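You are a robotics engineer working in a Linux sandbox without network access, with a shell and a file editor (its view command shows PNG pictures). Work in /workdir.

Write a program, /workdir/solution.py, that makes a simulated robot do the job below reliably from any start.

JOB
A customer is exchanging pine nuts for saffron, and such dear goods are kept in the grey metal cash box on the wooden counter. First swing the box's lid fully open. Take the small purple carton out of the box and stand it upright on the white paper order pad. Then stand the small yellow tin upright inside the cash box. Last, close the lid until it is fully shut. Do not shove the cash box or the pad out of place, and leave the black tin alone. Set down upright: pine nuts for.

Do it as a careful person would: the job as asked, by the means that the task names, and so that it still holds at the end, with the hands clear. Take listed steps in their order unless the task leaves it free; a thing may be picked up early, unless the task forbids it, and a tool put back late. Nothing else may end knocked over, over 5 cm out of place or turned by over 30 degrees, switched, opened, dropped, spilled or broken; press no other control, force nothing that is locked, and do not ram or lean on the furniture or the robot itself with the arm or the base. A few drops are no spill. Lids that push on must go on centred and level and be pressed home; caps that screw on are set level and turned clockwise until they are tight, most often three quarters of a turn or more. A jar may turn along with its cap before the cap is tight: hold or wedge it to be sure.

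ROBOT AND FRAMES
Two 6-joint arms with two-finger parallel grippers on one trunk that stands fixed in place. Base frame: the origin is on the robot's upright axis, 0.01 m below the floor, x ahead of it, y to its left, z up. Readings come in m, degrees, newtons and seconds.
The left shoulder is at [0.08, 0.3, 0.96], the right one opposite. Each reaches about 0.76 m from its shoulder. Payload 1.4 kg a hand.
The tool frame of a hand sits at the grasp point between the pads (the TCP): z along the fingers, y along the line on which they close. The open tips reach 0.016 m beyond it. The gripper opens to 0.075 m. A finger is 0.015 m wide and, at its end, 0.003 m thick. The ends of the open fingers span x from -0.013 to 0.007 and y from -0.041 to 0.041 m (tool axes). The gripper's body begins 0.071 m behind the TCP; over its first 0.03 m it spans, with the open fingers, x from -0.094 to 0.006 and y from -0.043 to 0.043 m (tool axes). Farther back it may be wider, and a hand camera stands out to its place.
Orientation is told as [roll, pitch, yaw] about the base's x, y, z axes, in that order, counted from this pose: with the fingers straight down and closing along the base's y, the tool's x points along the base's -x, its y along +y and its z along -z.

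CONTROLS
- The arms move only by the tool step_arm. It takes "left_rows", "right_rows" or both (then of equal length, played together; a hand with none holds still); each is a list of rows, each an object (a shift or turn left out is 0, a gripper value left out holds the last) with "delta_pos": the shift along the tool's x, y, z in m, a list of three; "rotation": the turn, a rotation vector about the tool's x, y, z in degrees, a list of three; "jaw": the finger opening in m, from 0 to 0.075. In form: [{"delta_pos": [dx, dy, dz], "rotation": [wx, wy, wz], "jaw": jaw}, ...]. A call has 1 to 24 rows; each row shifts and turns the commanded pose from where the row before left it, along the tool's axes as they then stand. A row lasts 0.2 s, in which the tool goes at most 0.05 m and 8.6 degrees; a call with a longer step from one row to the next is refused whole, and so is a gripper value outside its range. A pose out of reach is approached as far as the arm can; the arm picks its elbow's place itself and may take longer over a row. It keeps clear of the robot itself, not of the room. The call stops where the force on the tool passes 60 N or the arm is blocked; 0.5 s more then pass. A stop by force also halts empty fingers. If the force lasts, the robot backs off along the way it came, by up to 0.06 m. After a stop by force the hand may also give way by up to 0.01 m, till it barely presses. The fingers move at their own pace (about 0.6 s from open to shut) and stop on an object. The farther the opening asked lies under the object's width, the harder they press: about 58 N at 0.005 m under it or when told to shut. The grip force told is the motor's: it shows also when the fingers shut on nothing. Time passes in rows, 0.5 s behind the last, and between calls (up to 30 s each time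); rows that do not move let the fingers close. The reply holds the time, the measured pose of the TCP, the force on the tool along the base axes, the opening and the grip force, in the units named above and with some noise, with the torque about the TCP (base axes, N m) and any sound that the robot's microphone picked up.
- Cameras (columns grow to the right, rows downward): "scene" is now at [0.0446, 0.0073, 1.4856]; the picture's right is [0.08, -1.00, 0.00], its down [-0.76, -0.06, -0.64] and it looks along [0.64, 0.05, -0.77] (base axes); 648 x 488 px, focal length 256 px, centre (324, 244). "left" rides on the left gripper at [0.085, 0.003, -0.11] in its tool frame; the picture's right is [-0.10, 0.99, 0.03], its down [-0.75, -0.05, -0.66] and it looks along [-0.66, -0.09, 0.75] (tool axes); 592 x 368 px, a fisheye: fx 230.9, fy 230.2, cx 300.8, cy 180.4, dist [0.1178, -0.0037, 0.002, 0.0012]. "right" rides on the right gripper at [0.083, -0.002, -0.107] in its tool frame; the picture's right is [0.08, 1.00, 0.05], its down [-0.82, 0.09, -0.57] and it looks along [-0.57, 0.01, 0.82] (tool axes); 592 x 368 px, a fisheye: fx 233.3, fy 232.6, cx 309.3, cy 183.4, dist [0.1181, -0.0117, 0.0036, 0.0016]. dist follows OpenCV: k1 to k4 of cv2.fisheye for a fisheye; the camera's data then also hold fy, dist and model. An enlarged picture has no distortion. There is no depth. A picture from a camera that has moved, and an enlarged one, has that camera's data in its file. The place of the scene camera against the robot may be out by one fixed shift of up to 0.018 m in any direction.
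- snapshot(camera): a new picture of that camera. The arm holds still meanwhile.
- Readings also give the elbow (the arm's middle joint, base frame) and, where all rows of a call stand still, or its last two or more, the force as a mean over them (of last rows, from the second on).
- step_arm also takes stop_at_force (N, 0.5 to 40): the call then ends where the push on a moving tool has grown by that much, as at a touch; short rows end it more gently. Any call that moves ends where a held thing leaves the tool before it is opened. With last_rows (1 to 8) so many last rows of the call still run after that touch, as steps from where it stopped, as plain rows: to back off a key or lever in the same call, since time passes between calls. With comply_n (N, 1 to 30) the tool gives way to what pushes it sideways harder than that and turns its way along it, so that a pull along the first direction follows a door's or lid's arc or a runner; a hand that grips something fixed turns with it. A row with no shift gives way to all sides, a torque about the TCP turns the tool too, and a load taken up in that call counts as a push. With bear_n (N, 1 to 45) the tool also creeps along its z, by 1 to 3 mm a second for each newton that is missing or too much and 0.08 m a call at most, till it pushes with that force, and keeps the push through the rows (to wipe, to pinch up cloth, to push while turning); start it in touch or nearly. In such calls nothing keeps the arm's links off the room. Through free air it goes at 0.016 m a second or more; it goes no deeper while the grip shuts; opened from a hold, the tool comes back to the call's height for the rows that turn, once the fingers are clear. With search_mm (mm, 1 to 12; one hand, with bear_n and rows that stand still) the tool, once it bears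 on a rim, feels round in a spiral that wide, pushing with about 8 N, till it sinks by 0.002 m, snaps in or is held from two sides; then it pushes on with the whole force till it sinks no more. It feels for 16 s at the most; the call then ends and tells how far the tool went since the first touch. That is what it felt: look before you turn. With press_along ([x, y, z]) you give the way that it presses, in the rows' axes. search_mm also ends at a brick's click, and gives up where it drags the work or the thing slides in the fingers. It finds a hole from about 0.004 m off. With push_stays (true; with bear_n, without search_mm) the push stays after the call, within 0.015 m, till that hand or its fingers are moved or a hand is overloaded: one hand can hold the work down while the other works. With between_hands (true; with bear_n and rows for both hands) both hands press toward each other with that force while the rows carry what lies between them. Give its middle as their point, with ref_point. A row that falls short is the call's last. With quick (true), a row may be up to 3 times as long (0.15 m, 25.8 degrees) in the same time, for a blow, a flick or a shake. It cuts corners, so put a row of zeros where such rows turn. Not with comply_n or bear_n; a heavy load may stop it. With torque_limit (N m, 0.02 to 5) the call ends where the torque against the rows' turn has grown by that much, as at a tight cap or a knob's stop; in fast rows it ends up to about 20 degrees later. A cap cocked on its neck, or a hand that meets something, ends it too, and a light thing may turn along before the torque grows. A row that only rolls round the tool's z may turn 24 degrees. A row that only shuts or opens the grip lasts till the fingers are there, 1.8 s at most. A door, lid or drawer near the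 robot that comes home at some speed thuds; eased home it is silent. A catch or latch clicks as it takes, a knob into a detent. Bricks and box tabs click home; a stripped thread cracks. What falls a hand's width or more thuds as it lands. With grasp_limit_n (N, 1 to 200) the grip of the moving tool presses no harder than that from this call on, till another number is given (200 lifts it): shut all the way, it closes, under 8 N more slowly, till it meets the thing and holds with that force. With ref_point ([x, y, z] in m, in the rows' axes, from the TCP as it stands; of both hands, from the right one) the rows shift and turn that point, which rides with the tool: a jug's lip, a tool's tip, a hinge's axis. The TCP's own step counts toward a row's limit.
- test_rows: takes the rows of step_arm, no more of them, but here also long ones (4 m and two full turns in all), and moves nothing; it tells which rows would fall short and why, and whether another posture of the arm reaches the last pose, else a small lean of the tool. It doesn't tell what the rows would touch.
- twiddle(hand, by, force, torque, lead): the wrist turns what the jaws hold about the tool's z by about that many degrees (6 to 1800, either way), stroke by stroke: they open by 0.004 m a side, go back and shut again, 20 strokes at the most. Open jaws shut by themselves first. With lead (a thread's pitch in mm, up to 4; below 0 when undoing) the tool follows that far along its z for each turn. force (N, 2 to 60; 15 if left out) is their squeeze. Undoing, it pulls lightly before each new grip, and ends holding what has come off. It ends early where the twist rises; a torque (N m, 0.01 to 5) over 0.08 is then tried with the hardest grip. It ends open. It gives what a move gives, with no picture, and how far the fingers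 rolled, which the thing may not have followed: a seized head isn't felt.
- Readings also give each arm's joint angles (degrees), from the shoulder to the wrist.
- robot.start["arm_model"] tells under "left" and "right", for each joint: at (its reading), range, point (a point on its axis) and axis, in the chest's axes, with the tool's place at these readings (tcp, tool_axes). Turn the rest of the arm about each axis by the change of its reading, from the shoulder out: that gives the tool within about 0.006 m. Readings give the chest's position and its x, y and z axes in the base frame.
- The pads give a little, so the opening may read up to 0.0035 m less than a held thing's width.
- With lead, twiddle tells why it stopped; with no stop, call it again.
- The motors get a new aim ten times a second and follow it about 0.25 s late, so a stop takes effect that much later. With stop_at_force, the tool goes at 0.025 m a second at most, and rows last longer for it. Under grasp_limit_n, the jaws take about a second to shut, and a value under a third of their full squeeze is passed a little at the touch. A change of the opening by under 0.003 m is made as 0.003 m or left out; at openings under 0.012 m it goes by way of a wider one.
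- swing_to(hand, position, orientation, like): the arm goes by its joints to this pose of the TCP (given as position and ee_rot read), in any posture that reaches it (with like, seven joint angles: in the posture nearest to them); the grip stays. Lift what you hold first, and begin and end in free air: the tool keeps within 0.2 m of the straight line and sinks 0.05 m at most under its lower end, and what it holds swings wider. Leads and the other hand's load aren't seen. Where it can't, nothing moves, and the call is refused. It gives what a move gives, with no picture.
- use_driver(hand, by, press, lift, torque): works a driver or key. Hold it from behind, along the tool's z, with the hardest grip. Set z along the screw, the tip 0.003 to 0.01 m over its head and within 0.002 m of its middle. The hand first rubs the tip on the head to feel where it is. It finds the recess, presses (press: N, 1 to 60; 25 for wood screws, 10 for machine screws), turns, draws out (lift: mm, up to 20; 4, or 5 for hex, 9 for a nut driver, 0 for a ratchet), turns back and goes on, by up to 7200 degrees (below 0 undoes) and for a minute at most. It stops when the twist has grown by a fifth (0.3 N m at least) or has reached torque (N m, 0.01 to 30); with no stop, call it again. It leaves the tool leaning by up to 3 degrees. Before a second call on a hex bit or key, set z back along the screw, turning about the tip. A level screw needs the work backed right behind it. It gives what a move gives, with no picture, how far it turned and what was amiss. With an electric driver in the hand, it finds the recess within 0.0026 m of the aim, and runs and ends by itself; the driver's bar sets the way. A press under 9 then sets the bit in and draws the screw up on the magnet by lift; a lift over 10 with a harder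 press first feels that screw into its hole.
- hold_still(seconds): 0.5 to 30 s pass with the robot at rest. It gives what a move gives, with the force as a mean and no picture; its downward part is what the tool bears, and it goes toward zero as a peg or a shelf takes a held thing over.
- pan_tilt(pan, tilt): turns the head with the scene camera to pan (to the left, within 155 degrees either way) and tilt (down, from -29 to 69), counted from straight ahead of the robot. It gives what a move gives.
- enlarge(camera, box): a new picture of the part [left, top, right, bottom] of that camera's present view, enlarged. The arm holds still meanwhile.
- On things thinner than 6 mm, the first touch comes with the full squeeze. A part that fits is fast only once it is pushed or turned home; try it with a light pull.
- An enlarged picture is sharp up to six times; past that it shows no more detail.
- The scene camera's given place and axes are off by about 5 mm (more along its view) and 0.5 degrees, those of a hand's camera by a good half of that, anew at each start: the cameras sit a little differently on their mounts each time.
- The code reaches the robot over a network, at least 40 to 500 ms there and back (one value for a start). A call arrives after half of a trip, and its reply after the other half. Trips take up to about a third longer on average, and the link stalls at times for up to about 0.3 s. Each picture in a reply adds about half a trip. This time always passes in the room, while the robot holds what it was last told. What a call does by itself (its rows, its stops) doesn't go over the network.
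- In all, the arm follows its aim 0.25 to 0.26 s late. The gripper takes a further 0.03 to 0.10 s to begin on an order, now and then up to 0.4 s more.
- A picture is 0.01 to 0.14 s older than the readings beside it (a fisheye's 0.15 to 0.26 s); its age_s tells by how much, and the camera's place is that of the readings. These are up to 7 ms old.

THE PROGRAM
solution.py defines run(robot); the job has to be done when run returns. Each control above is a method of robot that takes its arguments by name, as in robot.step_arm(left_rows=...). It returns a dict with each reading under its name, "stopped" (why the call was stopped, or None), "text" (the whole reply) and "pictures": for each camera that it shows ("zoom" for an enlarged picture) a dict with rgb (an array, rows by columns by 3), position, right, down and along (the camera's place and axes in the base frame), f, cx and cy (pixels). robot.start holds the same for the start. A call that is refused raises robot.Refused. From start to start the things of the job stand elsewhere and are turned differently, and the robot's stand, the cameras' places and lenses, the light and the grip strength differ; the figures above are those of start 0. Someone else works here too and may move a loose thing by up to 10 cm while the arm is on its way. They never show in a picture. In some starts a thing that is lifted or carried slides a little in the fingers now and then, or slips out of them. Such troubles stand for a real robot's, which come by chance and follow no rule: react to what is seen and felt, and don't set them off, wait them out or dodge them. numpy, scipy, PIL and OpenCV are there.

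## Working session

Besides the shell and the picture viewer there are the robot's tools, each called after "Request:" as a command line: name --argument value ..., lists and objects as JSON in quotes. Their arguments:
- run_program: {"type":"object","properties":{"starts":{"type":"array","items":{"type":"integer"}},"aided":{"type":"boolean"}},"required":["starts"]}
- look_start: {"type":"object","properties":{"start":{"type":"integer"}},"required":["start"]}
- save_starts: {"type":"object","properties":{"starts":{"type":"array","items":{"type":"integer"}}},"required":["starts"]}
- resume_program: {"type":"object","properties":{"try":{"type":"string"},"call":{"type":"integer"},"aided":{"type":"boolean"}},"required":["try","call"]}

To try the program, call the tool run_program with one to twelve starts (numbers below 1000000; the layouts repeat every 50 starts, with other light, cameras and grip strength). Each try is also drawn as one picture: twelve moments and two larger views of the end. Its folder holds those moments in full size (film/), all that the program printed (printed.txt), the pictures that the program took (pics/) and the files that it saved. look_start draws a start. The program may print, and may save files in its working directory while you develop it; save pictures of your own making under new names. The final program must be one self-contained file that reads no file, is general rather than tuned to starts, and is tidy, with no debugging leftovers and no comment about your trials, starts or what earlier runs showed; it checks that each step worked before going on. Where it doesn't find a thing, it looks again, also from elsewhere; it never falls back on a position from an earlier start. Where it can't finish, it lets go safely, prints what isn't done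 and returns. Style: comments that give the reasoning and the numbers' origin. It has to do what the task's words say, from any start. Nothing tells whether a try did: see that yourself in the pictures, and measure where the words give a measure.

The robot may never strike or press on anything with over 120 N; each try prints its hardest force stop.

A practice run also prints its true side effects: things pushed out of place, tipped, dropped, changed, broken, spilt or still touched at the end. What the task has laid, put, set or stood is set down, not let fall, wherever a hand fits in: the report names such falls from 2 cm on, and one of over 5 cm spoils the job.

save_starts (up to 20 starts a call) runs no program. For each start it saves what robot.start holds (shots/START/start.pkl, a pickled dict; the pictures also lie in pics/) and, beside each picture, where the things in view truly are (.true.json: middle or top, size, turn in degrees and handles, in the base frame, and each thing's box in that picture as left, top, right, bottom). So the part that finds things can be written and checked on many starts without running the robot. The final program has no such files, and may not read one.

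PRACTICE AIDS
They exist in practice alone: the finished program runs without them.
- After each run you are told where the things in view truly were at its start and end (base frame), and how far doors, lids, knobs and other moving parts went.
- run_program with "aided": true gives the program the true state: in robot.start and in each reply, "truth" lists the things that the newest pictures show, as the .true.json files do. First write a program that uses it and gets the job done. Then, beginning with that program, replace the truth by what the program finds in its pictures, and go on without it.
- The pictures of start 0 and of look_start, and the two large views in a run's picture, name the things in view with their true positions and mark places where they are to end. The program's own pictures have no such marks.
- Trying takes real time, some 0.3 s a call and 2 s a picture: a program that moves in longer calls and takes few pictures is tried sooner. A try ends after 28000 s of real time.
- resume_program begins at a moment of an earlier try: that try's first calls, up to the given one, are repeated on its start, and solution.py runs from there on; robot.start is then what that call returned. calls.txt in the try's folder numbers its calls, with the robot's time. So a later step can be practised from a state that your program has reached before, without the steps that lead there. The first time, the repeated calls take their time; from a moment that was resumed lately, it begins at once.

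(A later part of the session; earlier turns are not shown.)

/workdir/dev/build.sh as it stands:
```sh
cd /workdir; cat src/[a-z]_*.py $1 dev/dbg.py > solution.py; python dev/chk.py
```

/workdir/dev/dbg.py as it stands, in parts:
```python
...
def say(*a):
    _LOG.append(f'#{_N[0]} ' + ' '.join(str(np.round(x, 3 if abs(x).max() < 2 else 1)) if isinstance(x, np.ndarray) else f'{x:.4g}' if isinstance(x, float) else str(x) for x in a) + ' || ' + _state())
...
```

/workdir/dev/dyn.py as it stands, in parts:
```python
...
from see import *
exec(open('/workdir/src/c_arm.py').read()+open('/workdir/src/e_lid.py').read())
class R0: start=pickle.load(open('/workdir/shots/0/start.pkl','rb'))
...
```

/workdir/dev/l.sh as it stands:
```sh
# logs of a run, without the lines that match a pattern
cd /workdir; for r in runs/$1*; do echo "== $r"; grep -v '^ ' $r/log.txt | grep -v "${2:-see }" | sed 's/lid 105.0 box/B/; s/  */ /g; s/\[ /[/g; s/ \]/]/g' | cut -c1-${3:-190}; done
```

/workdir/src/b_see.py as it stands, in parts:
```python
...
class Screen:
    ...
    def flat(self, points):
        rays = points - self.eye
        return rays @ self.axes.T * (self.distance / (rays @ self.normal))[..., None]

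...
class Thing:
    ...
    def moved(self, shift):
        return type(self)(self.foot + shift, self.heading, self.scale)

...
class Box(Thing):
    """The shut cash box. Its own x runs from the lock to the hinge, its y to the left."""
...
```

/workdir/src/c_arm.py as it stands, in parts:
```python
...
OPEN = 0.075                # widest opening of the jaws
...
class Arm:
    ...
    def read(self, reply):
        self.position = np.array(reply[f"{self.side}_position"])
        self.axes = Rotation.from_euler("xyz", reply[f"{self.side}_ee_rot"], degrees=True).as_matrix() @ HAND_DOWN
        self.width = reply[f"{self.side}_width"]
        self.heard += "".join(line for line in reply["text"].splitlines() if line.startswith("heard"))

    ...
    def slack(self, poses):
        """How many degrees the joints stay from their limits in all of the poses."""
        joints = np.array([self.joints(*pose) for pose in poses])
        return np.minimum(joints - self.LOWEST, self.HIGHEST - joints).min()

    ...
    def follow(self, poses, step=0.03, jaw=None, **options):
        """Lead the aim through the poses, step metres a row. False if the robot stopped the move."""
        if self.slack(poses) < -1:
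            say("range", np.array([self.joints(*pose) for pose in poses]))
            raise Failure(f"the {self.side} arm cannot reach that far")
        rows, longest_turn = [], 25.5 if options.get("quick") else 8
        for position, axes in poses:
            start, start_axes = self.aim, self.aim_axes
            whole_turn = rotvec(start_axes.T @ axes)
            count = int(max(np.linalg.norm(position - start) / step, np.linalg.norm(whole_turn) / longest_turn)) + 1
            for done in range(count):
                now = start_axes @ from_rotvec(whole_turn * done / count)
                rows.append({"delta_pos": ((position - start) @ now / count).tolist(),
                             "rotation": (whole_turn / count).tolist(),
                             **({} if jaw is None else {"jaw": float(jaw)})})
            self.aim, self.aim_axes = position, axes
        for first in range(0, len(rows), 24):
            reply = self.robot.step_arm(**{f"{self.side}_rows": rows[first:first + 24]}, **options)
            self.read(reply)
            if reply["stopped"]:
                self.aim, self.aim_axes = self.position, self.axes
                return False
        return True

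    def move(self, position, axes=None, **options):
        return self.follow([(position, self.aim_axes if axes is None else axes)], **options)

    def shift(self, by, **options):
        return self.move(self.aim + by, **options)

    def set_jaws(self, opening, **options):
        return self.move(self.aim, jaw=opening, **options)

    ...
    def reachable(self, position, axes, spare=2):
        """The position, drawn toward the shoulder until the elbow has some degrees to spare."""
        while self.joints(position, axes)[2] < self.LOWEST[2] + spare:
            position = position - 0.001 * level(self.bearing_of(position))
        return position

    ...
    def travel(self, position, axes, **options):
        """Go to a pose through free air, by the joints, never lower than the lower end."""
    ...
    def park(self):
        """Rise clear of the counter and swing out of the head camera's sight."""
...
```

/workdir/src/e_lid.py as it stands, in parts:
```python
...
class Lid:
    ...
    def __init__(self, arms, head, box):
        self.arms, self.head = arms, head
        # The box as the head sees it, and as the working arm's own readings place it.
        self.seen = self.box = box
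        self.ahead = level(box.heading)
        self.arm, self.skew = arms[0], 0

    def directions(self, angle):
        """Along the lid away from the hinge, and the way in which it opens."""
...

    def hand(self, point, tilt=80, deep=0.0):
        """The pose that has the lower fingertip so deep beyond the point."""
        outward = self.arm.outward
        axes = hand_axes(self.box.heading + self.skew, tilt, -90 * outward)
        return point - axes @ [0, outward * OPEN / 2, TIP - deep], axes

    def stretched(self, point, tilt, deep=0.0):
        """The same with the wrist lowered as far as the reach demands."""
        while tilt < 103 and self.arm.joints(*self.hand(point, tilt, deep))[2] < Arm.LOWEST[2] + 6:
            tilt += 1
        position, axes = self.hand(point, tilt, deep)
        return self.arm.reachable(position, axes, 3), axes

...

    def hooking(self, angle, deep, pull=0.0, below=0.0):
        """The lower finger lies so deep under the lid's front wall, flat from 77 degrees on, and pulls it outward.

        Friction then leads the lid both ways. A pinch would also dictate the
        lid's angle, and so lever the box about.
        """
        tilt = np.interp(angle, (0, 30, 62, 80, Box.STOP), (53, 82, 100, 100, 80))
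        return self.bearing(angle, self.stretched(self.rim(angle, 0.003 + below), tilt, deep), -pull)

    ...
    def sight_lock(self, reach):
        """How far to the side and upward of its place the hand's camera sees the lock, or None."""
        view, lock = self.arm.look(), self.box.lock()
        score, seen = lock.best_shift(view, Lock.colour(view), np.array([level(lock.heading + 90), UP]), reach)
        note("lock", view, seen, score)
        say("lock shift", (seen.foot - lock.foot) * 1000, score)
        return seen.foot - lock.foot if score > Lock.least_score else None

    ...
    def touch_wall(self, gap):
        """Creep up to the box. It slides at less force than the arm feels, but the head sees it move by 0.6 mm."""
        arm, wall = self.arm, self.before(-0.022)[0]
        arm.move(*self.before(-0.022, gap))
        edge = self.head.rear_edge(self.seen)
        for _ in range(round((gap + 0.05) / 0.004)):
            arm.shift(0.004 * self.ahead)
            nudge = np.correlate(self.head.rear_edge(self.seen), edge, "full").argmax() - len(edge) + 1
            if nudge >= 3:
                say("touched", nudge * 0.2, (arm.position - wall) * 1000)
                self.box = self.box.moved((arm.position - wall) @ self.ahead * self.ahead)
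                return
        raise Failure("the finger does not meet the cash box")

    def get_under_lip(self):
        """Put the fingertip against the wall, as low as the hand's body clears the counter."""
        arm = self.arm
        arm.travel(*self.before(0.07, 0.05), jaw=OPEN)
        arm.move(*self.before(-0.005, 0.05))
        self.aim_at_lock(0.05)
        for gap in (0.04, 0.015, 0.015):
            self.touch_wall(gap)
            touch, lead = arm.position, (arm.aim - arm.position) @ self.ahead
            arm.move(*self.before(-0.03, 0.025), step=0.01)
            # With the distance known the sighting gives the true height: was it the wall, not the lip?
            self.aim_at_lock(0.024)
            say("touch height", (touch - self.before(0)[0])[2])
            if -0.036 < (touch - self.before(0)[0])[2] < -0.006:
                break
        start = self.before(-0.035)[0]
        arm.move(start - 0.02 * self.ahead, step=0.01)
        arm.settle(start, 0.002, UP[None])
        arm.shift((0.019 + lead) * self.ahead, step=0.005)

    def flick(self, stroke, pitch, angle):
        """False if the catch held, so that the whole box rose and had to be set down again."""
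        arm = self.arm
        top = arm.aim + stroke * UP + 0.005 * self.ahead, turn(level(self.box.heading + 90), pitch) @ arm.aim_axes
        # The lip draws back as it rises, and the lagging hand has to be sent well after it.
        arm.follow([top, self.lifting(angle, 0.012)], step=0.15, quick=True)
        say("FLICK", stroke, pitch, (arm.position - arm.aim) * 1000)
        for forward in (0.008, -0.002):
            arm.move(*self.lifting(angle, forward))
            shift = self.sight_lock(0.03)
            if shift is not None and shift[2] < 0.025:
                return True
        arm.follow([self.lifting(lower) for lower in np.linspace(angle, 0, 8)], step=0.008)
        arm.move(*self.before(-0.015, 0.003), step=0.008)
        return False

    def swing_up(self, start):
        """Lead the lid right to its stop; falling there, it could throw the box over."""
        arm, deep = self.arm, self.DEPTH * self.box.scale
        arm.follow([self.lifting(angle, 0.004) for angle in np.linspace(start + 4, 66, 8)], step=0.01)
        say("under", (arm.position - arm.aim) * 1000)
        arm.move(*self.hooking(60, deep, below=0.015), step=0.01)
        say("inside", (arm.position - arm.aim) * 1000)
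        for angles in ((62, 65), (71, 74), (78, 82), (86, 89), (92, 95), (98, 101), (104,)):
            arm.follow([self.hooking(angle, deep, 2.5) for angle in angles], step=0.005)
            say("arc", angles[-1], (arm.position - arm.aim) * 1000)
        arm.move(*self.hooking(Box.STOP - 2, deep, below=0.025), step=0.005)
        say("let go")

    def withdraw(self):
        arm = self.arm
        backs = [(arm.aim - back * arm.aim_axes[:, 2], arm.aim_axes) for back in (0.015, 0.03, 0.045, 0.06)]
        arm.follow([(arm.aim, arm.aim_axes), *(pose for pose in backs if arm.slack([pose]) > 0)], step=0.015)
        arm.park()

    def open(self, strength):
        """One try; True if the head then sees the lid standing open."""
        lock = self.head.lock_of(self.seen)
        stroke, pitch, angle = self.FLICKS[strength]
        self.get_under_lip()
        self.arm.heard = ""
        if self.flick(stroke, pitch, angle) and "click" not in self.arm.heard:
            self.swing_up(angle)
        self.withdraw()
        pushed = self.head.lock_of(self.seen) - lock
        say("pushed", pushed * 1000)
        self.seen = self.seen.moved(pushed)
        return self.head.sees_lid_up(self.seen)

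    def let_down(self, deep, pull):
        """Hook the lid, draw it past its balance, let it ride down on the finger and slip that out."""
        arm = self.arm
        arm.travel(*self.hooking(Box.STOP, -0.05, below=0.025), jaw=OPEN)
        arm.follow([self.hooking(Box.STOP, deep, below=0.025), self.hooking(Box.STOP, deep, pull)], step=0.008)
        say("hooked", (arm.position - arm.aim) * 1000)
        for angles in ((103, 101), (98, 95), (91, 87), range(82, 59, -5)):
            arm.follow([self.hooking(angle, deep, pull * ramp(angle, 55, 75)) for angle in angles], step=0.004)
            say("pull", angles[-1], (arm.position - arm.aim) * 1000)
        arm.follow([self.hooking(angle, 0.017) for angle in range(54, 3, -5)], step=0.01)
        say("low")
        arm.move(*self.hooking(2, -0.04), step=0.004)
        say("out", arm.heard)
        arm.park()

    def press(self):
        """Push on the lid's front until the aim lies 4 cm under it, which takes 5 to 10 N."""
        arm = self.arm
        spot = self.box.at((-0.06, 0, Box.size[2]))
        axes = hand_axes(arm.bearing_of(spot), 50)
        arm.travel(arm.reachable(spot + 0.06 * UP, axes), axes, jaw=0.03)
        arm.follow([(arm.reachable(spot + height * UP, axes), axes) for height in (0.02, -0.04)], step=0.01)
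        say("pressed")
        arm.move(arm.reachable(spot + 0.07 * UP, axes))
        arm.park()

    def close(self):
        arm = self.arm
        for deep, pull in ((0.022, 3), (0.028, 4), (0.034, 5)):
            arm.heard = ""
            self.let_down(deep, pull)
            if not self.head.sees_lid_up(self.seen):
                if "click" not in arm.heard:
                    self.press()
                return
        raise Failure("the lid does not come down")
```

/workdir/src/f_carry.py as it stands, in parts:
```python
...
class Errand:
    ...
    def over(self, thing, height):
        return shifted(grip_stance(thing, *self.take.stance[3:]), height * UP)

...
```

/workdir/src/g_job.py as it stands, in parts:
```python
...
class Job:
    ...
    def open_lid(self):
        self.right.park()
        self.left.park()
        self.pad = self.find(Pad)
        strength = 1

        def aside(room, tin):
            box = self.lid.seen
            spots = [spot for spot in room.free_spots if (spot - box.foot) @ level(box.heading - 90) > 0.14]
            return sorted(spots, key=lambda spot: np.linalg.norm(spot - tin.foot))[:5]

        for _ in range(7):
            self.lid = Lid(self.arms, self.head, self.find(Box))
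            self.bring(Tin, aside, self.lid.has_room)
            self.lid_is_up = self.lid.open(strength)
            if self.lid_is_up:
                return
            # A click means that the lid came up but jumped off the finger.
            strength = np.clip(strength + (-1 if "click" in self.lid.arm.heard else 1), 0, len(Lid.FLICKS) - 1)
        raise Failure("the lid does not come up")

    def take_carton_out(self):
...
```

```bash
cd /workdir && sh dev/l.sh 045 'see \|lock\| go [0-9]\|lowered\|risen\|sight\|offset\|holding\|plan \|down \|touch\|released\|standing\|gripped\|wood\|held up\| low \| out \|pull [68]' 110 | sed 's/ carton.*//; s/ tin .*//'; grep -A14 range runs/045_start13/log.txt | cut -c1-100 | head -40
```

```text
== runs/045_start13
#62 FLICK 0.125 10 [-6.1 1.6 -8.8] || lid 34.2 box 5,3 y0 t0
#66 under [-6.4 1.4 0.] || lid 53.7 box 5,3 y0 t0
#67 inside [1.7 0.6 -16.7] || lid 56.5 box 5,3 y0 t0
#68 arc 65 [4.4 1.9 -33.] || lid 64.7 box 5,3 y0 t0
#69 arc 74 [4.5 1.3 -33.9] || lid 73.3 box 5,3 y0 t0
#70 arc 82 [5.2 2.3 -37.4] || lid 81.3 box 5,3 y0 t0
#71 arc 89 [4.3 1.9 -38.8] || lid 87.8 box 5,3 y0 t0
#72 arc 95 [5.4 2.5 -40.7] || lid 94.0 box 5,3 y0 t0
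#73 arc 101 [7.2 3.9 -45.6] || lid 100.1 box 5,3 y0 t0
#74 arc 104 [10.4 6.3 -50.7] || lid 104.3 box 5,3 y0 t0
#75 let go || B 5,3 y0 t0
#79 pushed [5. 3.3 0.] || B 5,3 y0 t0
#92 range [[45. 62.5 13.4 57.6 -20.8 18.6]] || B 5,3 y0 t0
Traceback (most recent call last):
<run_path>.Failure: the right arm cannot reach that far

#92 end || B 5,3 y0 t0
== runs/045_start26
#63 FLICK 0.125 10 [-3.6 -0.5 2.5] || lid 39.0 box 0,0 y0 t0
#67 under [-6.4 -2.2 -3.5] || lid 51.9 box 1,0 y0 t0
#68 inside [0.8 0.2 -10.1] || lid 58.1 box 1,0 y0 t0
#69 arc 65 [2.3 -0.1 -22.8] || lid 66.0 box 1,0 y0 t0
#70 arc 74 [2.2 0.9 -26.4] || lid 73.8 box 1,0 y0 t0
#71 arc 82 [2. 0.4 -29.4] || lid 81.2 box 1,0 y0 t0
#72 arc 89 [0.6 0.5 -30.9] || lid 87.6 box 1,0 y0 t0
#73 arc 95 [0. 1. -32.3] || lid 93.3 box 1,0 y0 t0
#74 arc 101 [-0.9 1.4 -32.9] || lid 98.9 box 1,0 y0 t0
#75 arc 104 [-1.8 1. -33.2] || lid 101.5 box 1,0 y0 t0
#76 let go || B 1,0 y0 t0
#79 pushed [0. -1.667 0.] || B 1,0 y0 t0
#296 hooked [-4.1 -2.7 -37.1] || B 1,0 y0 t0
#297 pull 101 [4.8 -2.3 -38.5] || B 1,0 y0 t0
#298 pull 95 [5.9 -2.7 -36.7] || lid 100.7 box 1,0 y0 t0
#309 hooked [-4.7 -0.7 2.2] || B 74,-6 y2 t69
#310 pull 101 [1.9 -0.9 -9.5] || B 74,-6 y2 t69
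#311 pull 95 [2.4 0.5 -10.] || B 74,-6 y2 t69
#322 hooked [-5.1 -1.6 2.3] || B 74,-6 y2 t69
#323 pull 101 [1.6 -1.6 -9.6] || B 74,-6 y2 t69
#324 pull 95 [2.2 0.1 -10.2] || B 74,-6 y2 t69
Traceback (most recent call last):
<run_path>.Failure: the lid does not come down

#333 end || B 74,-6 y2 t69
== runs/045_start29
#101 FLICK 0.125 10 [-6.4 -5.1 -26.3] || lid 26.5 box 15,-2 y2 t0
#108 !! None ['heard: click'] || lid -0.0 box 15,-2 y2 t0
#113 pushed [15. -5. 0.] || lid -0.0 box 15,-2 y2 t0
#160 FLICK 0.1 10 [-8.1 -6. -30.8] || lid 21.9 box 26,-3 y3 t0
#164 under [-5.3 -2.5 2.2] || lid 53.8 box 26,-3 y3 t0
#165 inside [1.4 2.7 -20.6] || lid 54.3 box 26,-2 y3 t0
#166 arc 65 [6.2 1.3 -35.6] || lid 63.2 box 26,-2 y3 t0
#167 arc 74 [5.1 0.5 -36.2] || lid 71.8 box 26,-2 y3 t0
#168 arc 82 [7. 0.6 -39.1] || lid 80.1 box 26,-2 y3 t0
#169 arc 89 [7.5 0.6 -40.7] || lid 86.8 box 26,-2 y3 t0
#170 arc 95 [10. -0.9 -46.1] || lid 91.7 box 26,-2 y3 t0
#171 arc 101 [9.2 -6.3 -44.8] || lid 91.9 box 26,-2 y3 t0
#172 arc 104 [9. -8.9 -43.6] || lid 92.6 box 26,-2 y3 t0
#173 let go || B 26,-2 y3 t0
#176 pushed [10. -3.3 0.] || B 26,-2 y3 t0
Traceback (most recent call last):
<run_path>.Failure: no hand can bring the purple

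#190 end || B 26,-2 y3 t0
== runs/045_start5
#67 FLICK 0.125 10 [-11.5 3.5 -13.8] || lid 29.8 box 5,3 y-1 t0
#71 under [-7. 1.3 -8.5] || lid 49.4 box 5,3 y-1 t0
#72 inside [1. 1. -10.6] || lid 53.8 box 6,3 y-1 t0
#73 arc 65 [2.8 1.6 -30.1] || lid 59.7 box 6,3 y-1 t0
#74 arc 74 [2.7 1.7 -30.2] || lid 68.7 box 6,3 y-1 t0
#75 arc 82 [2.2 2. -31.] || lid 76.7 box 6,3 y-1 t0
#76 arc 89 [2.2 0.2 -30.4] || lid 84.5 box 6,3 y-1 t0
#77 arc 95 [0.7 -0.9 -31.2] || lid 90.8 box 6,3 y-1 t0
#78 arc 101 [0. -0.4 -31.6] || lid 98.3 box 6,3 y-1 t0
#79 arc 104 [-2.2 2.2 -30.4] || B 6,3 y-1 t0
#80 let go || B 6,3 y-1 t0
#83 pushed [5. 3.3 0.] || B 6,3 y-1 t0
#204 hooked [-3.4 3.5 -34.8] || B 6,3 y-1 t0
#205 pull 101 [3. 5.6 -27.2] || B 6,3 y-1 t0
#206 pull 95 [3.7 1.9 -7.8] || B 6,3 y-1 t0
#217 hooked [-4. 3.9 -49.4] || B 6,3 y-1 t0
#218 pull 101 [4.3 5.5 -50.8] || B 6,3 y-1 t0
#219 pull 95 [3.7 1.9 -10.4] || B 6,3 y-1 t0
#231 hooked [-2.3 5.4 -64.2] || B 8,3 y0 t0
#232 pull 101 [5.2 7. -65.6] || B 8,2 y0 t0
#233 pull 95 [7.7 7.7 -64.3] || lid 100.3 box 8,2 y0 t0
Traceback (most recent call last):
<run_path>.Failure: the lid does not come down

#243 end || B 8,2 y0 t0
#92 range [[ 45.   62.5  13.4  57.6 -20.8  18.6]] || lid 105.0 box 5,3 y0 t0
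Traceback (most recent call last):
  File "solution.py", line 1187, in run
    try: _run(_Wrap(robot))
         ~~~~^^^^^^^^^^^^^^
  File "solution.py", line 1151, in run
    step()
    ~~~~^^
  File "solution.py", line 1134, in take_carton_out
    self.bring(Carton, lambda *_: [pad.foot + pad.height * UP + by * nearer for by in (0, 0.012, 0.0
    ~~~~~~~~~~^^^^^^^^^^^^^^^^^^^^^^^^^^^^^^^^^^^^^^^^^^^^^^^^^^^^^^^^^^^^^^^^^^^^^^^^^^^^^^^^^^^^^^
  File "solution.py", line 1107, in bring
    Errand(room, thing, take, put).do()
```

```bash
cd /workdir && sh dev/l.sh 045_start29 'see hand\|see lock\| go [0-9]\|arc\|risen\|holding' 150 | sed 's/ || .*//'; sh dev/l.sh 045_start26 'see hand\|see lock\| go [0-9]\|arc\|risen\|holding\|pull\|hook\|low \|out \|wood\|see yellow' 170 | sed 's/ || B 1,0 y0 t0//' | tail -n +10 | head -60
```

```text
== runs/045_start29
#7 see order pad [0.7 -0.219 0.9] 17.51 0.9793 score 0.9667
#10 see cash box [0.658 0.092 0.9] 8.549 1.046 score 0.675
#13 see yellow tin [0.509 0.011 0.9] 0 1.016 score 0.875
#13 lid plan left -8 False
#13 plan direct 8 8.376 ('right', 0.04675704111316784) [51.3 1.2 93.8 15. 39.] [50.9 -9.8 93.8 30. 39.]
#16 sight [-12.1 1.8 11.8] 0 0.802 0.675
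#16 offset [-12.1 1.8 11.8]
#19 sight [2. 1.9 -2.2] 0 0.8178 0.9083
#31 lowered [-5.2 -3.5 -2.2 -6.7 -5.2 -7. -8.9 -4.7 -5.1 -7.7 -3.3 -5.1]
#31 down [-0.251 0.565 1.07]
#33 see down [0.499 0.015 0.91] 0 1.016 score 0
#34 gripped 0.0462 0.04676
#46 lowered [-3.3 -2.9 -2.7 -1.9 -2.5 -0.1 -0.3]
#55 held up [0.4 1.6 2.8 3.6 3.5 6.6 10.9 14.7 18.7]
#55 standing [10.1 4.7 -3.3]
#57 released
#62 see yellow tin [0.516 -0.09 0.9] 0 1.01 score 0.775
#62 lid plan left -8 True
#67 lock shift [-0.7 4.9 13.3] 0.857
#95 touched 3.2 [6.3 1.2 3.4]
#98 lock shift [0. 0. -1.667] 0.5813
#98 touch height -0.01691
#101 FLICK 0.125 10 [-6.4 -5.1 -26.3]
#104 lock shift [2.5 -16.5 28.3] 0.7291
#107 lock shift [2.5 -16.5 28.3] 0.9861
#108 !! None ['heard: click']
#113 pushed [15. -5. 0.]
#115 wood behind 1
#118 see cash box [0.672 0.091 0.9] 10.16 1.048 score 0.6583
#121 see yellow tin [0.516 -0.09 0.9] 0 1.009 score 0.7833
#121 lid plan left -8 True
#126 lock shift [-0.9 4.9 13.3] 0.9027
#154 touched 1.8 [5.8 2.9 3.2]
#157 lock shift [0. 0. 0.] 0.5745
#157 touch height -0.01877
#160 FLICK 0.1 10 [-8.1 -6. -30.8]
#163 lock shift [2.4 -13.1 20.] 0.9932
#164 under [-5.3 -2.5 2.2]
#165 inside [1.4 2.7 -20.6]
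#173 let go
#176 pushed [10. -3.3 0.]
#178 wood behind 0
#181 see purple carton [0.67 0.087 0.9] 11.53 0.9523 score 0.7167
#182 see yellow tin [0.516 -0.09 0.9] 0 1.009 score 0.775
#182 plan direct inf 77.56 ('left', 0.06284859135909443) [67.4 8.8 93.5 11.5 55.] [47.7 -18.2 93.5 -30. 55.]
#185 sight [4.3 3.3 16.2] 0.3339 0.612 0.6
#185 offset [4.3 3.3 16.2]
#189 see purple carton [0.67 0.087 0.9] 11.56 0.9523 score 0.7167
#190 see yellow tin [0.516 -0.09 0.9] 0 1.008 score 0.7833
#190 plan direct inf inf None None None
Traceback (most recent call last):
<run_path>.Failure: no hand can bring the purple carton to its place

#190 end
#66 lock shift [0.056 1.666 1.667] 0.6145 || lid 38.6 box 0,0 y0 t0
#67 under [-6.4 -2.2 -3.5] || lid 51.9 box 1,0 y0 t0
#68 inside [0.8 0.2 -10.1] || lid 58.1 box 1,0 y0 t0
#76 let go
#79 pushed [0. -1.667 0.]
#84 see purple carton [0.541 0.141 0.9] -2.027 0.9465 score 0.9917
#85 plan direct inf 44.98 ('left', 0.0624663247629323) [54.5 14.1 93.5 -2. 32.] [54.7 10.3 93.8 -15. 32.]
#88 sight [20.2 -1.6 8.2] -0.6215 0.6585 0.9667
#88 offset [20.2 -1.6 8.2]
#91 sight [1.6 2.9 -1.4] -0.07183 0.9479 0.9917
#103 lowered [7.2 1.1 -4.1 -4.9 -6.1 -8.1 -7.5 -7.6 -5.2 -7.6]
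#103 down [-0.391 -0.052 1.718]
#105 see down [0.563 0.142 0.907] -2.027 0.9465 score 0
#106 gripped 0.065 0.06247 carton [0.565, 0.143, 0.924] t0 y88
#115 lowered [-9.3 -6.7 -11.8 -10.6 -11.6] carton [0.567, 0.109, 0.939] t1 y76
#123 held up [-11.3 -10.7 -10.5 -10.8 -6.4 -2.9 1. 4.9] carton [0.569, 0.108, 0.924] t1 y76
#123 standing [0.924 -0.679 -1.094]
#125 released carton [0.569, 0.108, 0.924] t0 y76
#130 see purple carton [0.546 0.104 0.9] -13.52 0.9448 score 0.9917
#131 plan direct 37 37.02 ('right', 0.033066559987291154) [54.7 10.8 93.5 76.5 55.] [67.6 -13.8 94.2 15. 55.]
#135 sight [26.3 0.2 0.6] 0.3201 0.5147 0.4167
#135 offset [26.3 0.2 0.6]
#140 see purple carton [0.546 0.104 0.9] -13.35 0.9451 score 0.9833
#141 plan direct inf 51.27 ('left', 0.06237454510551921) [55. 10.3 93.5 -13.4 39.] [44.2 -2.2 93.5 -30. 39.]
#144 sight [-3.1 -2.2 2.4] -0.8591 0.8921 0.725
#144 offset [18.8 -0.8 9.3]
#147 sight [0.324 0.035 -0.904] -0.785 0.9485 0.9917
#160 lowered [-7.8 -6.8 -7.5 -7.5 -7. -5.4 -7.5 -5.4 -7.1 -5.9 -6.6]
#160 down [-0.367 0.586 -1.703]
#162 see down [0.565 0.103 0.908] -13.35 0.9451 score 0
#163 gripped 0.065 0.06237 carton [0.569, 0.104, 0.924] t0 y77
#174 lowered [-7.2 -5.7 -5.3 -6.5 -5. -4.4 -4.] carton [0.462, -0.019, 0.938] t0 y60
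#182 held up [-2.1 -3. -2.1 0.8 1.4 5.8 9.9] carton [0.468, -0.023, 0.921] t2 y60
#182 standing [5.1 -3.8 -4.1]
#184 released carton [0.469, -0.023, 0.92] t0 y60
#189 see purple carton [0.447 -0.023 0.9] -29.84 0.9383 score 0.975
#190 plan direct 39 39.49 ('right', 0.061926137695898074) [45.1 -2.5 93.4 -29.8 55.] [66.5 -14.1 94.2 15. 55.]
#193 sight [-11. -8.4 -3.2] 0.3441 0.5782 0.4167
#193 offset [15.3 -8.2 -2.6]
#196 sight [-1. 2.7 -1.2] 0.4612 0.8198 0.7333
#212 lowered [-2.5 -3. -3. -0.7 -0.6 -2.5 -1.7 -0.6 0.9 0.6 2.5 2.4 3.5] carton [0.467, -0.026, 0.92] t0 y59
#212 down [-0.194 0.211 0.691]
#214 see down [0.461 -0.029 0.896] -29.84 0.9383 score 0
#215 gripped 0.0674 0.06193 carton [0.465, -0.029, 0.92] t0 y58
#225 lowered [-11.3 -12.8 -10.6 -9. -8.9 -8.6] carton [0.678, -0.144, 0.945] t2 y103
#233 held up [-6.7 -6.1 -6.8 -4.6 -1.6 2.6 6.3] carton [0.682, -0.142, 0.929] t2 y103
#233 standing [4.5 1. -3.7]
#235 released carton [0.683, -0.143, 0.928] t0 y104
#240 see purple carton [0.662 -0.14 0.9] 14.62 0.9569 score 0.825
#244 see purple carton [0.662 -0.14 0.9] 14.66 0.957 score 0.8167
#244 plan direct 15 14.75 ('left', 0.04736602514539613) [44.4 -12.5 93.9 -60. 45.] [55.3 13.9 94.3 -15. 45.]
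#248 sight [-2.2 -5.7 -1.5] 0 0.6692 0.6
#248 offset [16.9 -6.5 6.9]
#251 sight [-0.1 -1.1 -2.5] 0 0.8926 0.9583
#263 lowered [-10. -6.4 -7.8 -9.8 -9.2 -8.2 -9.9 -9.6 -10.2 -9.3]
#263 down [0.111 -0.173 1.204]
#265 see down [0.459 -0.13 0.904] 0 1.03 score 0
#266 gripped 0.0458 0.04737 tin [0.461, -0.125, 0.921] t0 y-169
#277 lowered [-8.7 -7.3 -5.3 -4.1 -3.3 -3.1 -2.3] tin [0.568, 0.133, 0.944] t1 y-125
#286 held up [-1.8 -0.3 1.1 2.8 2.6 3.7 7. 11.1 14.8] tin [0.574, 0.131, 0.926] t3 y-125
```

```bash
cd /workdir && python - <<'E'
p='src/e_lid.py'; s=open(p).read()
s=s.replace('''    def hand(self, point, tilt=80, deep=0.0):''','''    def hand(self, point, tilt=80, deep=0.0, opening=OPEN):''').replace("outward * OPEN / 2","outward * opening / 2")
s=s.replace("def stretched(self, point, tilt, deep=0.0):","def stretched(self, point, tilt, *fingers):").replace("self.hand(point, tilt, deep)","self.hand(point, tilt, *fingers)")
s=s.replace("def hooking(self, angle, deep, pull=0.0, below=0.0):","def hooking(self, angle, deep, pull=0.0, below=0.0, opening=OPEN):").replace("0.003 + below), tilt, deep), -pull)","0.003 + below), tilt, deep, opening), -pull)")
s=s.replace('''        """The lower finger lies so deep under the lid's front wall, flat from 77 degrees on, and pulls it outward.

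        Friction then leads the lid both ways. A pinch would also dictate the
        lid's angle, and so lever the box about.
        """
''','''        """The lower finger lies so deep under the lid's front wall, flat from 80 degrees on, and pulls it outward."""
''')
s=s.replace('''        """Lead the lid right to its stop; falling there, it could throw the box over."""
''','''        """Lead the lid right to its stop; falling there, it could throw the box over.

        The finger's friction brakes it. A pinch this deep would jam and lever the box about.
        """
''')
a=s.index('    def let_down('); b=s.index('    def press')
s=s[:a]+'''    def pinch(self, deep):
        """Take the open lid by its front wall; the lower finger goes first, so that it lies flat."""
        arm = self.arm
        arm.travel(*self.hooking(Box.STOP, -0.05, below=0.025), jaw=OPEN)
        arm.move(*self.hooking(Box.STOP, deep, below=0.025), step=0.008)
        for opening in (OPEN, 0.055, 0.035, 0.02):
            arm.move(*self.hooking(Box.STOP, deep, 1, opening=opening), jaw=opening, step=0.008, grasp_limit_n=20)
        arm.set_jaws(0)
        say("pinched", arm.width, (arm.position - arm.aim) * 1000)
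        return arm.width > 0.001

    def let_down(self, deep):
        """Draw the lid past its balance, let it ride down on the lower finger and slip that out."""
        arm = self.arm
        for angles in ((103, 101), (98, 95), (91, 87), range(82, 59, -5)):
            arm.follow([self.hooking(angle, deep, 0.5, opening=0.012) for angle in angles], step=0.004, jaw=0)
            say("pull", angles[-1], arm.width, (arm.position - arm.aim) * 1000)
        for opening in (0.035, 0.055, OPEN):
            arm.move(*self.hooking(58, deep, opening=opening), jaw=opening, step=0.008)
        arm.follow([self.hooking(angle, 0.017) for angle in range(54, 3, -5)], step=0.01)
        say("low")
        arm.move(*self.hooking(2, -0.04), step=0.004)
        say("out", arm.heard)
        arm.park()

'''+s[b:]
s=s.replace('''        for deep, pull in ((0.022, 3), (0.028, 4), (0.034, 5)):
            arm.heard = ""
            self.let_down(deep, pull)
''','''        for deep in (0.024, 0.032, 0.04, 0.05):
            arm.heard = ""
            if self.pinch(deep):
                self.let_down(deep)
            else:
                arm.set_jaws(OPEN)
                self.withdraw()
''')
s=s.replace('''            shift = self.sight_lock(0.03)
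            if shift is not None and shift[2] < 0.025:''','''            shift = self.sight_lock(0.05)
            if shift is not None and shift[2] < 0.045:''')
s=s.replace('''        arm.shift((0.019 + lead) * self.ahead, step=0.005)
''','''        say("before ready", lead * 1000)
        arm.shift((0.019 + lead) * self.ahead, step=0.005)
        say("ready", (arm.position - start) * 1000)
''')
s=s.replace('''        self.seen = self.seen.moved(pushed)
''','''        self.seen = self.seen.moved(pushed)
        self.box = self.box.moved(pushed - self.nudge * self.ahead)
''')
s=s.replace('''                self.box = self.box.moved((arm.position - wall) @ self.ahead * self.ahead)
''','''                self.box = self.box.moved((arm.position - wall) @ self.ahead * self.ahead)
                self.nudge += 0.0002 * nudge
''')
s=s.replace('''        self.arm, self.skew = arms[0], 0
''','''        self.arm, self.skew = arms[0], 0
        self.nudge = 0.0
''')
open(p,'w').write(s)
p='src/g_job.py'; s=open(p).read()
s=s.replace('''            if self.lid_is_up:
                return
''','''            if self.lid_is_up:
                # The touch has shown how far the head misjudges distances; that holds for both arms.
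                for arm in self.arms:
                    arm.offset = (self.lid.box.foot - self.lid.seen.foot) @ self.lid.ahead * self.lid.ahead
                return
''')
open(p,'w').write(s)
p='src/c_arm.py'; s=open(p).read()
s=s.replace('''        if self.slack(poses) < -1:
''','''        poses = [(self.reachable(position, axes, 0), axes) for position, axes in poses]
        if self.slack(poses) < -1.5:
''')
open(p,'w').write(s)
E
sh dev/build.sh; cat > dev/l.sh <<'E'
# logs of a run (default: the last), without the lines that match a pattern
cd /workdir; n=$1; [ "$n" = "-" ] && n=$(ls runs | tail -1 | cut -c1-3)
for r in runs/$n*; do echo "== $r"; grep -v '^ ' $r/log.txt | grep -v "${2:-see }" | sed 's/lid 105.0 box/B/; s/  */ /g; s/\[ /[/g; s/ \]/]/g' | cut -c1-${3:-190}; done
E
cat > dev/g.sh <<'E'
# logs of a run (default: the last), only the lines that match a pattern
cd /workdir; n=$1; [ "$n" = "-" ] && n=$(ls runs | tail -1 | cut -c1-3)
for r in runs/$n*; do echo "== $r"; grep -v '^ ' $r/log.txt | grep -E "$2" | sed 's/lid 105.0 box/B/; s/  */ /g; s/\[ /[/g; s/ \]/]/g' | sed "${4:-s/ carton \[.*//; s/ tin \[.*//}" | cut -c1-${3:-190}; done
E
```

```text
(no output)
```

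Request:
run_program --starts '[26,29,5,13]' --aided true

```text
start 26: the program ran to its end; ended at 451 s after 505 calls; force stops 0; side effects: none; picture: runs/046_start26/film.png
truly, at the start (base frame, m): cash box lid middle [0.58, 0.147, 0.963], turned to -0.0 degrees (shut 0.0, open 105.0); saffron carton middle [0.563, 0.147, 0.924], turned 88.0 degrees; order pad middle [0.715, -0.14, 0.894], turned -93.0 degrees; pine nut tin middle [0.464, -0.125, 0.921], turned -171.0 degrees; pepper tin middle [0.484, -0.253, 0.921], turned 128.0 degrees; cash box middle [0.582, 0.146, 0.915], turned -92.0 degrees
truly, at the end (base frame, m): cash box lid middle [0.548, 0.135, 0.963], turned to -0.0 degrees (shut 0.0, open 105.0); order pad middle [0.715, -0.14, 0.894], turned -93.0 degrees; pine nut tin middle [0.464, -0.125, 0.921], turned -171.0 degrees; pepper tin middle [0.484, -0.253, 0.921], turned 128.0 degrees
truly, parts that move: cash box lid turns from 0 (shut) to 105 (open) degrees: -0 at the start, -0 to 73.8 on the way, -0 at the end; cash register void key slides from 0 (shut) to 4 (open) mm: -0 at the start, -0 to -0 on the way, -0 at the end
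Failure('the lid does not come up')

start 29: the program ran to its end; ended at 436 s after 328 calls; force stops 0; side effects: none; picture: runs/046_start29/film.png
truly, at the start (base frame, m): cash box lid middle [0.661, 0.1, 0.983], turned to -0.0 degrees (shut 0.0, open 105.0); saffron carton middle [0.642, 0.097, 0.934], turned 98.0 degrees; order pad middle [0.701, -0.21, 0.905], turned 107.0 degrees; pine nut tin middle [0.512, 0.019, 0.932], turned 47.0 degrees; pepper tin middle [0.493, -0.274, 0.932], turned 136.0 degrees; cash box middle [0.664, 0.101, 0.929], turned -82.0 degrees; cash register void key middle [0.703, -0.373, 1.07], slid to -0.0 (shut 0.0, open 0.004); cash register drawer middle [0.694, -0.523, 0.935], slid to 0.0 (shut 0.0, open 0.24); cash register drawer release key middle [0.697, -0.425, 1.07], slid to -0.0 (shut 0.0, open 0.004)
truly, at the end (base frame, m): cash box lid middle [0.818, 0.122, 1.044], turned to 105.0 degrees (shut 0.0, open 105.0); saffron carton middle [0.68, -0.211, 0.938], turned 89.0 degrees; order pad middle [0.701, -0.21, 0.905], turned 107.0 degrees; pine nut tin middle [0.655, 0.089, 0.936], turned 91.0 degrees; cash box top [0.681, 0.101, 0.905], turned -81.0 degrees; pepper tin middle [0.493, -0.274, 0.932], turned 136.0 degrees; cash register total key middle [0.685, -0.528, 1.07], slid to -0.0 (shut 0.0, open 0.004); cash register drawer release key middle [0.697, -0.425, 1.07], slid to -0.0 (shut 0.0, open 0.004); cash register void key middle [0.703, -0.373, 1.07], slid to -0.0 (shut 0.0, open 0.004)
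truly, parts that move: cash box lid turns from 0 (shut) to 105 (open) degrees: -0 at the start, -0 to 105 on the way, 105 at the end; cash register void key slides from 0 (shut) to 4 (open) mm: -0 at the start, -0 to -0 on the way, -0 at the end; cash register drawer slides from 0 (shut) to 240 (open) mm: 0 at the start, 0 to 0 on the way, 0 at the end; cash register drawer release key slides from 0 (shut) to 4 (open) mm: -0 at the start, -0 to -0 on the way, -0 at the end; cash register total key slides from 0 (shut) to 4 (open) mm: -0 at the start, -0 to -0 on the way, -0 at the end; cash register bag key slides from 0 (shut) to 4 (open) mm: -0 at the start, -0 to -0 on the way, -0 at the end; cash register juice key slides from 0 (shut) to 4 (open) mm: -0 at the start, -0 to -0 on the way, -0 at the end; cash register granita key slides from 0 (shut) to 4 (open) mm: -0 at the start, -0 to -0 on the way, -0 at the end
Failure('the lid does not come down')

start 5: the program ran to its end; ended at 335 s after 242 calls; force stops 0; side effects: none; picture: runs/046_start5/film.png
truly, at the start (base frame, m): cash box lid middle [0.453, 0.084, 0.968], turned to -0.0 degrees (shut 0.0, open 105.0); saffron carton middle [0.435, 0.08, 0.926], turned 104.0 degrees; order pad middle [0.583, -0.133, 0.895], turned 142.0 degrees; pine nut tin middle [0.368, -0.167, 0.922], turned 52.0 degrees; pepper tin middle [0.363, -0.312, 0.922], turned 44.0 degrees; cash box middle [0.455, 0.085, 0.918], turned -76.0 degrees; cash register total key middle [0.644, -0.451, 1.06], slid to -0.0 (shut 0.0, open 0.004); cash register drawer release key middle [0.632, -0.348, 1.06], slid to -0.0 (shut 0.0, open 0.004); cash register void key middle [0.626, -0.296, 1.06],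 slid to -0.0 (shut 0.0, open 0.004); cash register drawer middle [0.652, -0.444, 0.926], slid to 0.0 (shut 0.0, open 0.24)
truly, at the end (base frame, m): cash box lid middle [0.457, 0.086, 0.968], turned to -0.0 degrees (shut 0.0, open 105.0); saffron carton middle [0.587, -0.135, 0.93], turned 104.0 degrees; order pad middle [0.584, -0.133, 0.895], turned 142.0 degrees; pine nut tin middle [0.446, 0.049, 0.926], turned 52.0 degrees; cash box top [0.459, 0.086, 0.896], turned -77.0 degrees; pepper tin middle [0.363, -0.312, 0.922], turned 44.0 degrees; cash register drawer release key middle [0.632, -0.348, 1.06], slid to -0.0 (shut 0.0, open 0.004); cash register total key middle [0.644, -0.451, 1.06], slid to -0.0 (shut 0.0, open 0.004); cash register void key middle [0.626, -0.296, 1.06], slid to -0.0 (shut 0.0, open 0.004); cash register chestnuts key middle [0.688, -0.394, 1.06], slid to -0.0 (shut 0.0, open 0.004); cash register juice key middle [0.682, -0.342, 1.06], slid to -0.0 (shut 0.0, open 0.004); cash register parsley key middle [0.694, -0.446, 1.06], slid to -0.0 (shut 0.0, open 0.004); cash register drawer middle [0.652, -0.444, 0.926], slid to 0.0 (shut 0.0, open 0.24); cash register bag key middle [0.676, -0.291, 1.06], slid to -0.0 (shut 0.0, open 0.004); cash box middle [0.459, 0.086, 0.918], turned -77.0 degrees
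truly, parts that move: cash box lid turns from 0 (shut) to 105 (open) degrees: -0 at the start, -0 to 105 on the way, -0 at the end; cash register total key slides from 0 (shut) to 4 (open) mm: -0 at the start, -0 to -0 on the way, -0 at the end; cash register drawer release key slides from 0 (shut) to 4 (open) mm: -0 at the start, -0 to -0 on the way, -0 at the end; cash register void key slides from 0 (shut) to 4 (open) mm: -0 at the start, -0 to -0 on the way, -0 at the end; cash register drawer slides from 0 (shut) to 240 (open) mm: 0 at the start, 0 to 0 on the way, 0 at the end; cash register chestnuts key slides from 0 (shut) to 4 (open) mm: -0 at the start, -0 to -0 on the way, -0 at the end; cash register juice key slides from 0 (shut) to 4 (open) mm: -0 at the start, -0 to -0 on the way, -0 at the end; cash register parsley key slides from 0 (shut) to 4 (open) mm: -0 at the start, -0 to -0 on the way, -0 at the end

start 13: the program ran to its end; ended at 294 s after 235 calls; force stops 0; side effects: none; picture: runs/046_start13/film.png
truly, at the start (base frame, m): cash box lid middle [0.548, 0.096, 0.979], turned to -0.0 degrees (shut 0.0, open 105.0); saffron carton middle [0.531, 0.091, 0.939], turned 107.0 degrees; order pad middle [0.582, -0.228, 0.908], turned 36.0 degrees; pine nut tin middle [0.425, -0.197, 0.934], turned -165.0 degrees; cash box top [0.55, 0.097, 0.908], turned -73.0 degrees; pepper tin middle [0.444, -0.285, 0.934], turned 131.0 degrees; cash box middle [0.55, 0.097, 0.93], turned -73.0 degrees; cash register void key middle [0.666, -0.359, 1.072], slid to -0.0 (shut 0.0, open 0.004); cash register drawer release key middle [0.67, -0.411, 1.072], slid to -0.0 (shut 0.0, open 0.004); cash register drawer middle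 [0.686, -0.508, 0.938], slid to 0.0 (shut 0.0, open 0.24)
truly, at the end (base frame, m): cash box lid middle [0.551, 0.096, 0.979], turned to -0.0 degrees (shut 0.0, open 105.0); saffron carton middle [0.581, -0.221, 0.943], turned 43.0 degrees; order pad middle [0.582, -0.229, 0.908], turned 36.0 degrees; pine nut tin middle [0.541, 0.083, 0.938], turned -74.0 degrees; pepper tin middle [0.444, -0.285, 0.934], turned 131.0 degrees; cash register drawer release key middle [0.67, -0.411, 1.072], slid to -0.0 (shut 0.0, open 0.004); cash register void key middle [0.666, -0.359, 1.072], slid to -0.0 (shut 0.0, open 0.004); cash register total key middle [0.679, -0.515, 1.072], slid to -0.0 (shut 0.0, open 0.004); cash register juice key middle [0.72, -0.407, 1.072], slid to -0.0 (shut 0.0, open 0.004); cash register bag key middle [0.715, -0.355, 1.072], slid to -0.0 (shut 0.0, open 0.004); cash register chestnuts key middle [0.724, -0.459, 1.072], slid to -0.0 (shut 0.0, open 0.004)
truly, parts that move: cash box lid turns from 0 (shut) to 105 (open) degrees: -0 at the start, -0 to 105 on the way, -0 at the end; cash register void key slides from 0 (shut) to 4 (open) mm: -0 at the start, -0 to -0 on the way, -0 at the end; cash register drawer release key slides from 0 (shut) to 4 (open) mm: -0 at the start, -0 to -0 on the way, -0 at the end; cash register drawer slides from 0 (shut) to 240 (open) mm: 0 at the start, 0 to 0 on the way, 0 at the end; cash register bag key slides from 0 (shut) to 4 (open) mm: -0 at the start, -0 to -0 on the way, -0 at the end; cash register juice key slides from 0 (shut) to 4 (open) mm: -0 at the start, -0 to -0 on the way, -0 at the end; cash register total key slides from 0 (shut) to 4 (open) mm: -0 at the start, -0 to -0 on the way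, -0 at the end; cash register chestnuts key slides from 0 (shut) to 4 (open) mm: -0 at the start, -0 to -0 on the way, -0 at the end
```

```bash
cd /workdir && sh dev/g.sh - 'touched|ready|FLICK|pinched|pull 95|pull 62|!!|Fail| end'
```

```text
== runs/046_start13
#53 touched 0.8 [16.6 6.4 4.4] || lid -0.0 box 1,0 y0 t0
#58 before ready 6.226 || lid -0.0 box 1,0 y0 t0
#59 ready [1.173 0.458 -1.784] || lid -0.0 box 1,0 y0 t0
#60 FLICK 0.125 10 [-5.6 0.1 -4.] || lid 36.3 box 1,0 y0 t0
#223 pinched 0.0149 [0.3 6.1 -25.9] || B 5,1 y1 t0
#225 pull 95 0.0115 [-0.8 5. -7.3] || lid 96.7 box 5,1 y1 t0
#227 pull 62 0.0113 [-1.2 7.1 -2.2] || lid 67.2 box 5,1 y1 t0
#232 !! None ['heard: click'] || lid -0.0 box 3,0 y0 t0
#235 end || lid -0.0 box 3,0 y0 t0
== runs/046_start26
#56 touched 4.2 [24.4 -1.9 3.4] || lid -0.0 box 4,-1 y0 t0
#61 before ready 7.564 || lid -0.0 box 4,-1 y0 t0
#62 ready [2.2 -0.2 0.4] || lid -0.0 box 4,-1 y0 t0
#63 FLICK 0.125 10 [-2.4 -1.6 5.7] || lid -0.0 box -23,-1 y1 t0
#126 touched 7.6 [24.9 -5.4 2.9] || lid -0.0 box -19,-3 y3 t0
#131 before ready 7.084 || lid -0.0 box -19,-3 y3 t0
#132 ready [1.701 -0.436 1.307] || lid -0.0 box -19,-3 y3 t0
#133 !! None ['heard: click'] || lid -0.0 box -22,-3 y3 t0
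#133 FLICK 0.149 12 [-2.2 -1.1 4.3] || lid -0.0 box -22,-3 y3 t0
#192 touched 8.6 [26.9 -4.3 1.6] || lid -0.0 box -17,-6 y6 t0
#197 before ready 9.231 || lid -0.0 box -17,-6 y6 t0
#198 ready [1.518 -0.71 -0.909] || lid -0.0 box -16,-6 y6 t0
#199 FLICK 0.125 10 [-2.6 -2.1 8.1] || lid -0.0 box -24,-6 y5 t0
#266 touched 0.8 [20.6 2.5 3.3] || lid -0.0 box -23,-6 y5 t0
#271 before ready 11.31 || lid -0.0 box -23,-6 y5 t0
#272 ready [1.981 0.602 -0.498] || lid -0.0 box -23,-6 y5 t0
#273 !! None ['heard: click'] || lid -0.0 box -27,-6 y6 t0
#273 FLICK 0.149 12 [-4.9 -1.6 7.3] || lid -0.0 box -27,-6 y6 t0
#330 touched 5 [23.1 0.6 3.3] || lid -0.0 box -24,-8 y7 t0
#335 before ready 8.964 || lid -0.0 box -24,-8 y7 t0
#336 ready [1.205 1.347 0.138] || lid -0.0 box -24,-8 y7 t0
#337 FLICK 0.125 10 [-6.6 1.3 8.7] || lid 35.4 box -29,-8 y7 t3
#351 !! None ['heard: click'] || lid -0.0 box -31,-8 y7 t0
#406 touched 7.4 [25.2 0.3 1.1] || lid -0.0 box -26,-10 y9 t0
#411 before ready 10.85 || lid -0.0 box -26,-10 y9 t0
#412 ready [1. 2.8 0.3] || lid -0.0 box -26,-10 y9 t0
#413 FLICK 0.1 10 [-4. 0.2 7.5] || lid -0.0 box -31,-10 y9 t0
#480 touched 3.2 [22.2 5. 1.4] || lid -0.0 box -29,-11 y9 t0
#485 before ready 9.358 || lid -0.0 box -29,-11 y9 t0
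#486 ready [1.1 3.5 -0.2] || lid -0.0 box -29,-11 y9 t0
#487 FLICK 0.125 10 [-2.8 1. 7.3] || lid -0.0 box -32,-11 y9 t0
<run_path>.Failure: the lid does not come up
#505 end || lid -0.0 box -32,-11 y9 t0
== runs/046_start29
#95 touched 2.2 [6.1 1.5 2.6] || lid -0.0 box 2,-1 y1 t0
#99 before ready 5.751 || lid -0.0 box 2,-1 y1 t0
#100 ready [1. 1.4 4.7] || lid -0.0 box 2,-1 y1 t0
#101 FLICK 0.125 10 [-6.7 -4.5 -28.7] || lid 25.7 box 15,-2 y2 t0
#284 pinched 0 [-2. 0.3 4.1] || B 17,0 y1 t0
#297 pinched 0.0002 [-3.4 0.9 7.5] || B 17,0 y1 t0
#310 pinched 0 [-0.8 -0.6 -2.1] || B 17,0 y1 t0
#323 pinched 0 [-0. 1.3 4.7] || B 17,0 y1 t0
<run_path>.Failure: the lid does not come down
#328 end || B 17,0 y1 t0
== runs/046_start5
#59 touched 0.6 [26.3 9.4 -0.] || lid -0.0 box 1,0 y-1 t0
#66 before ready 8.218 || lid -0.0 box 1,0 y-1 t0
#67 ready [0. 5.2 4.9] || lid -0.0 box 1,1 y-1 t0
#68 FLICK 0.125 10 [-9.6 2.3 -8.] || lid 33.1 box 2,1 y-1 t0
#118 !! stopped in row 12 (right hand): the held thing left the tool; the commanded pose is now the measured one [] || B 2,1 y-1 t0
#229 pinched 0.0125 [-1. 0.6 -14.7] || B 4,2 y-1 t0
#231 pull 95 0.0125 [1.2 2.4 -3.1] || lid 95.4 box 4,2 y-1 t0
#233 pull 62 0.012 [-2.4 7.1 -4.5] || lid 63.0 box 4,1 y-1 t0
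#238 !! None ['heard: click'] || lid -0.0 box 4,1 y-1 t0
#242 end || lid -0.0 box 4,1 y-1 t0
```

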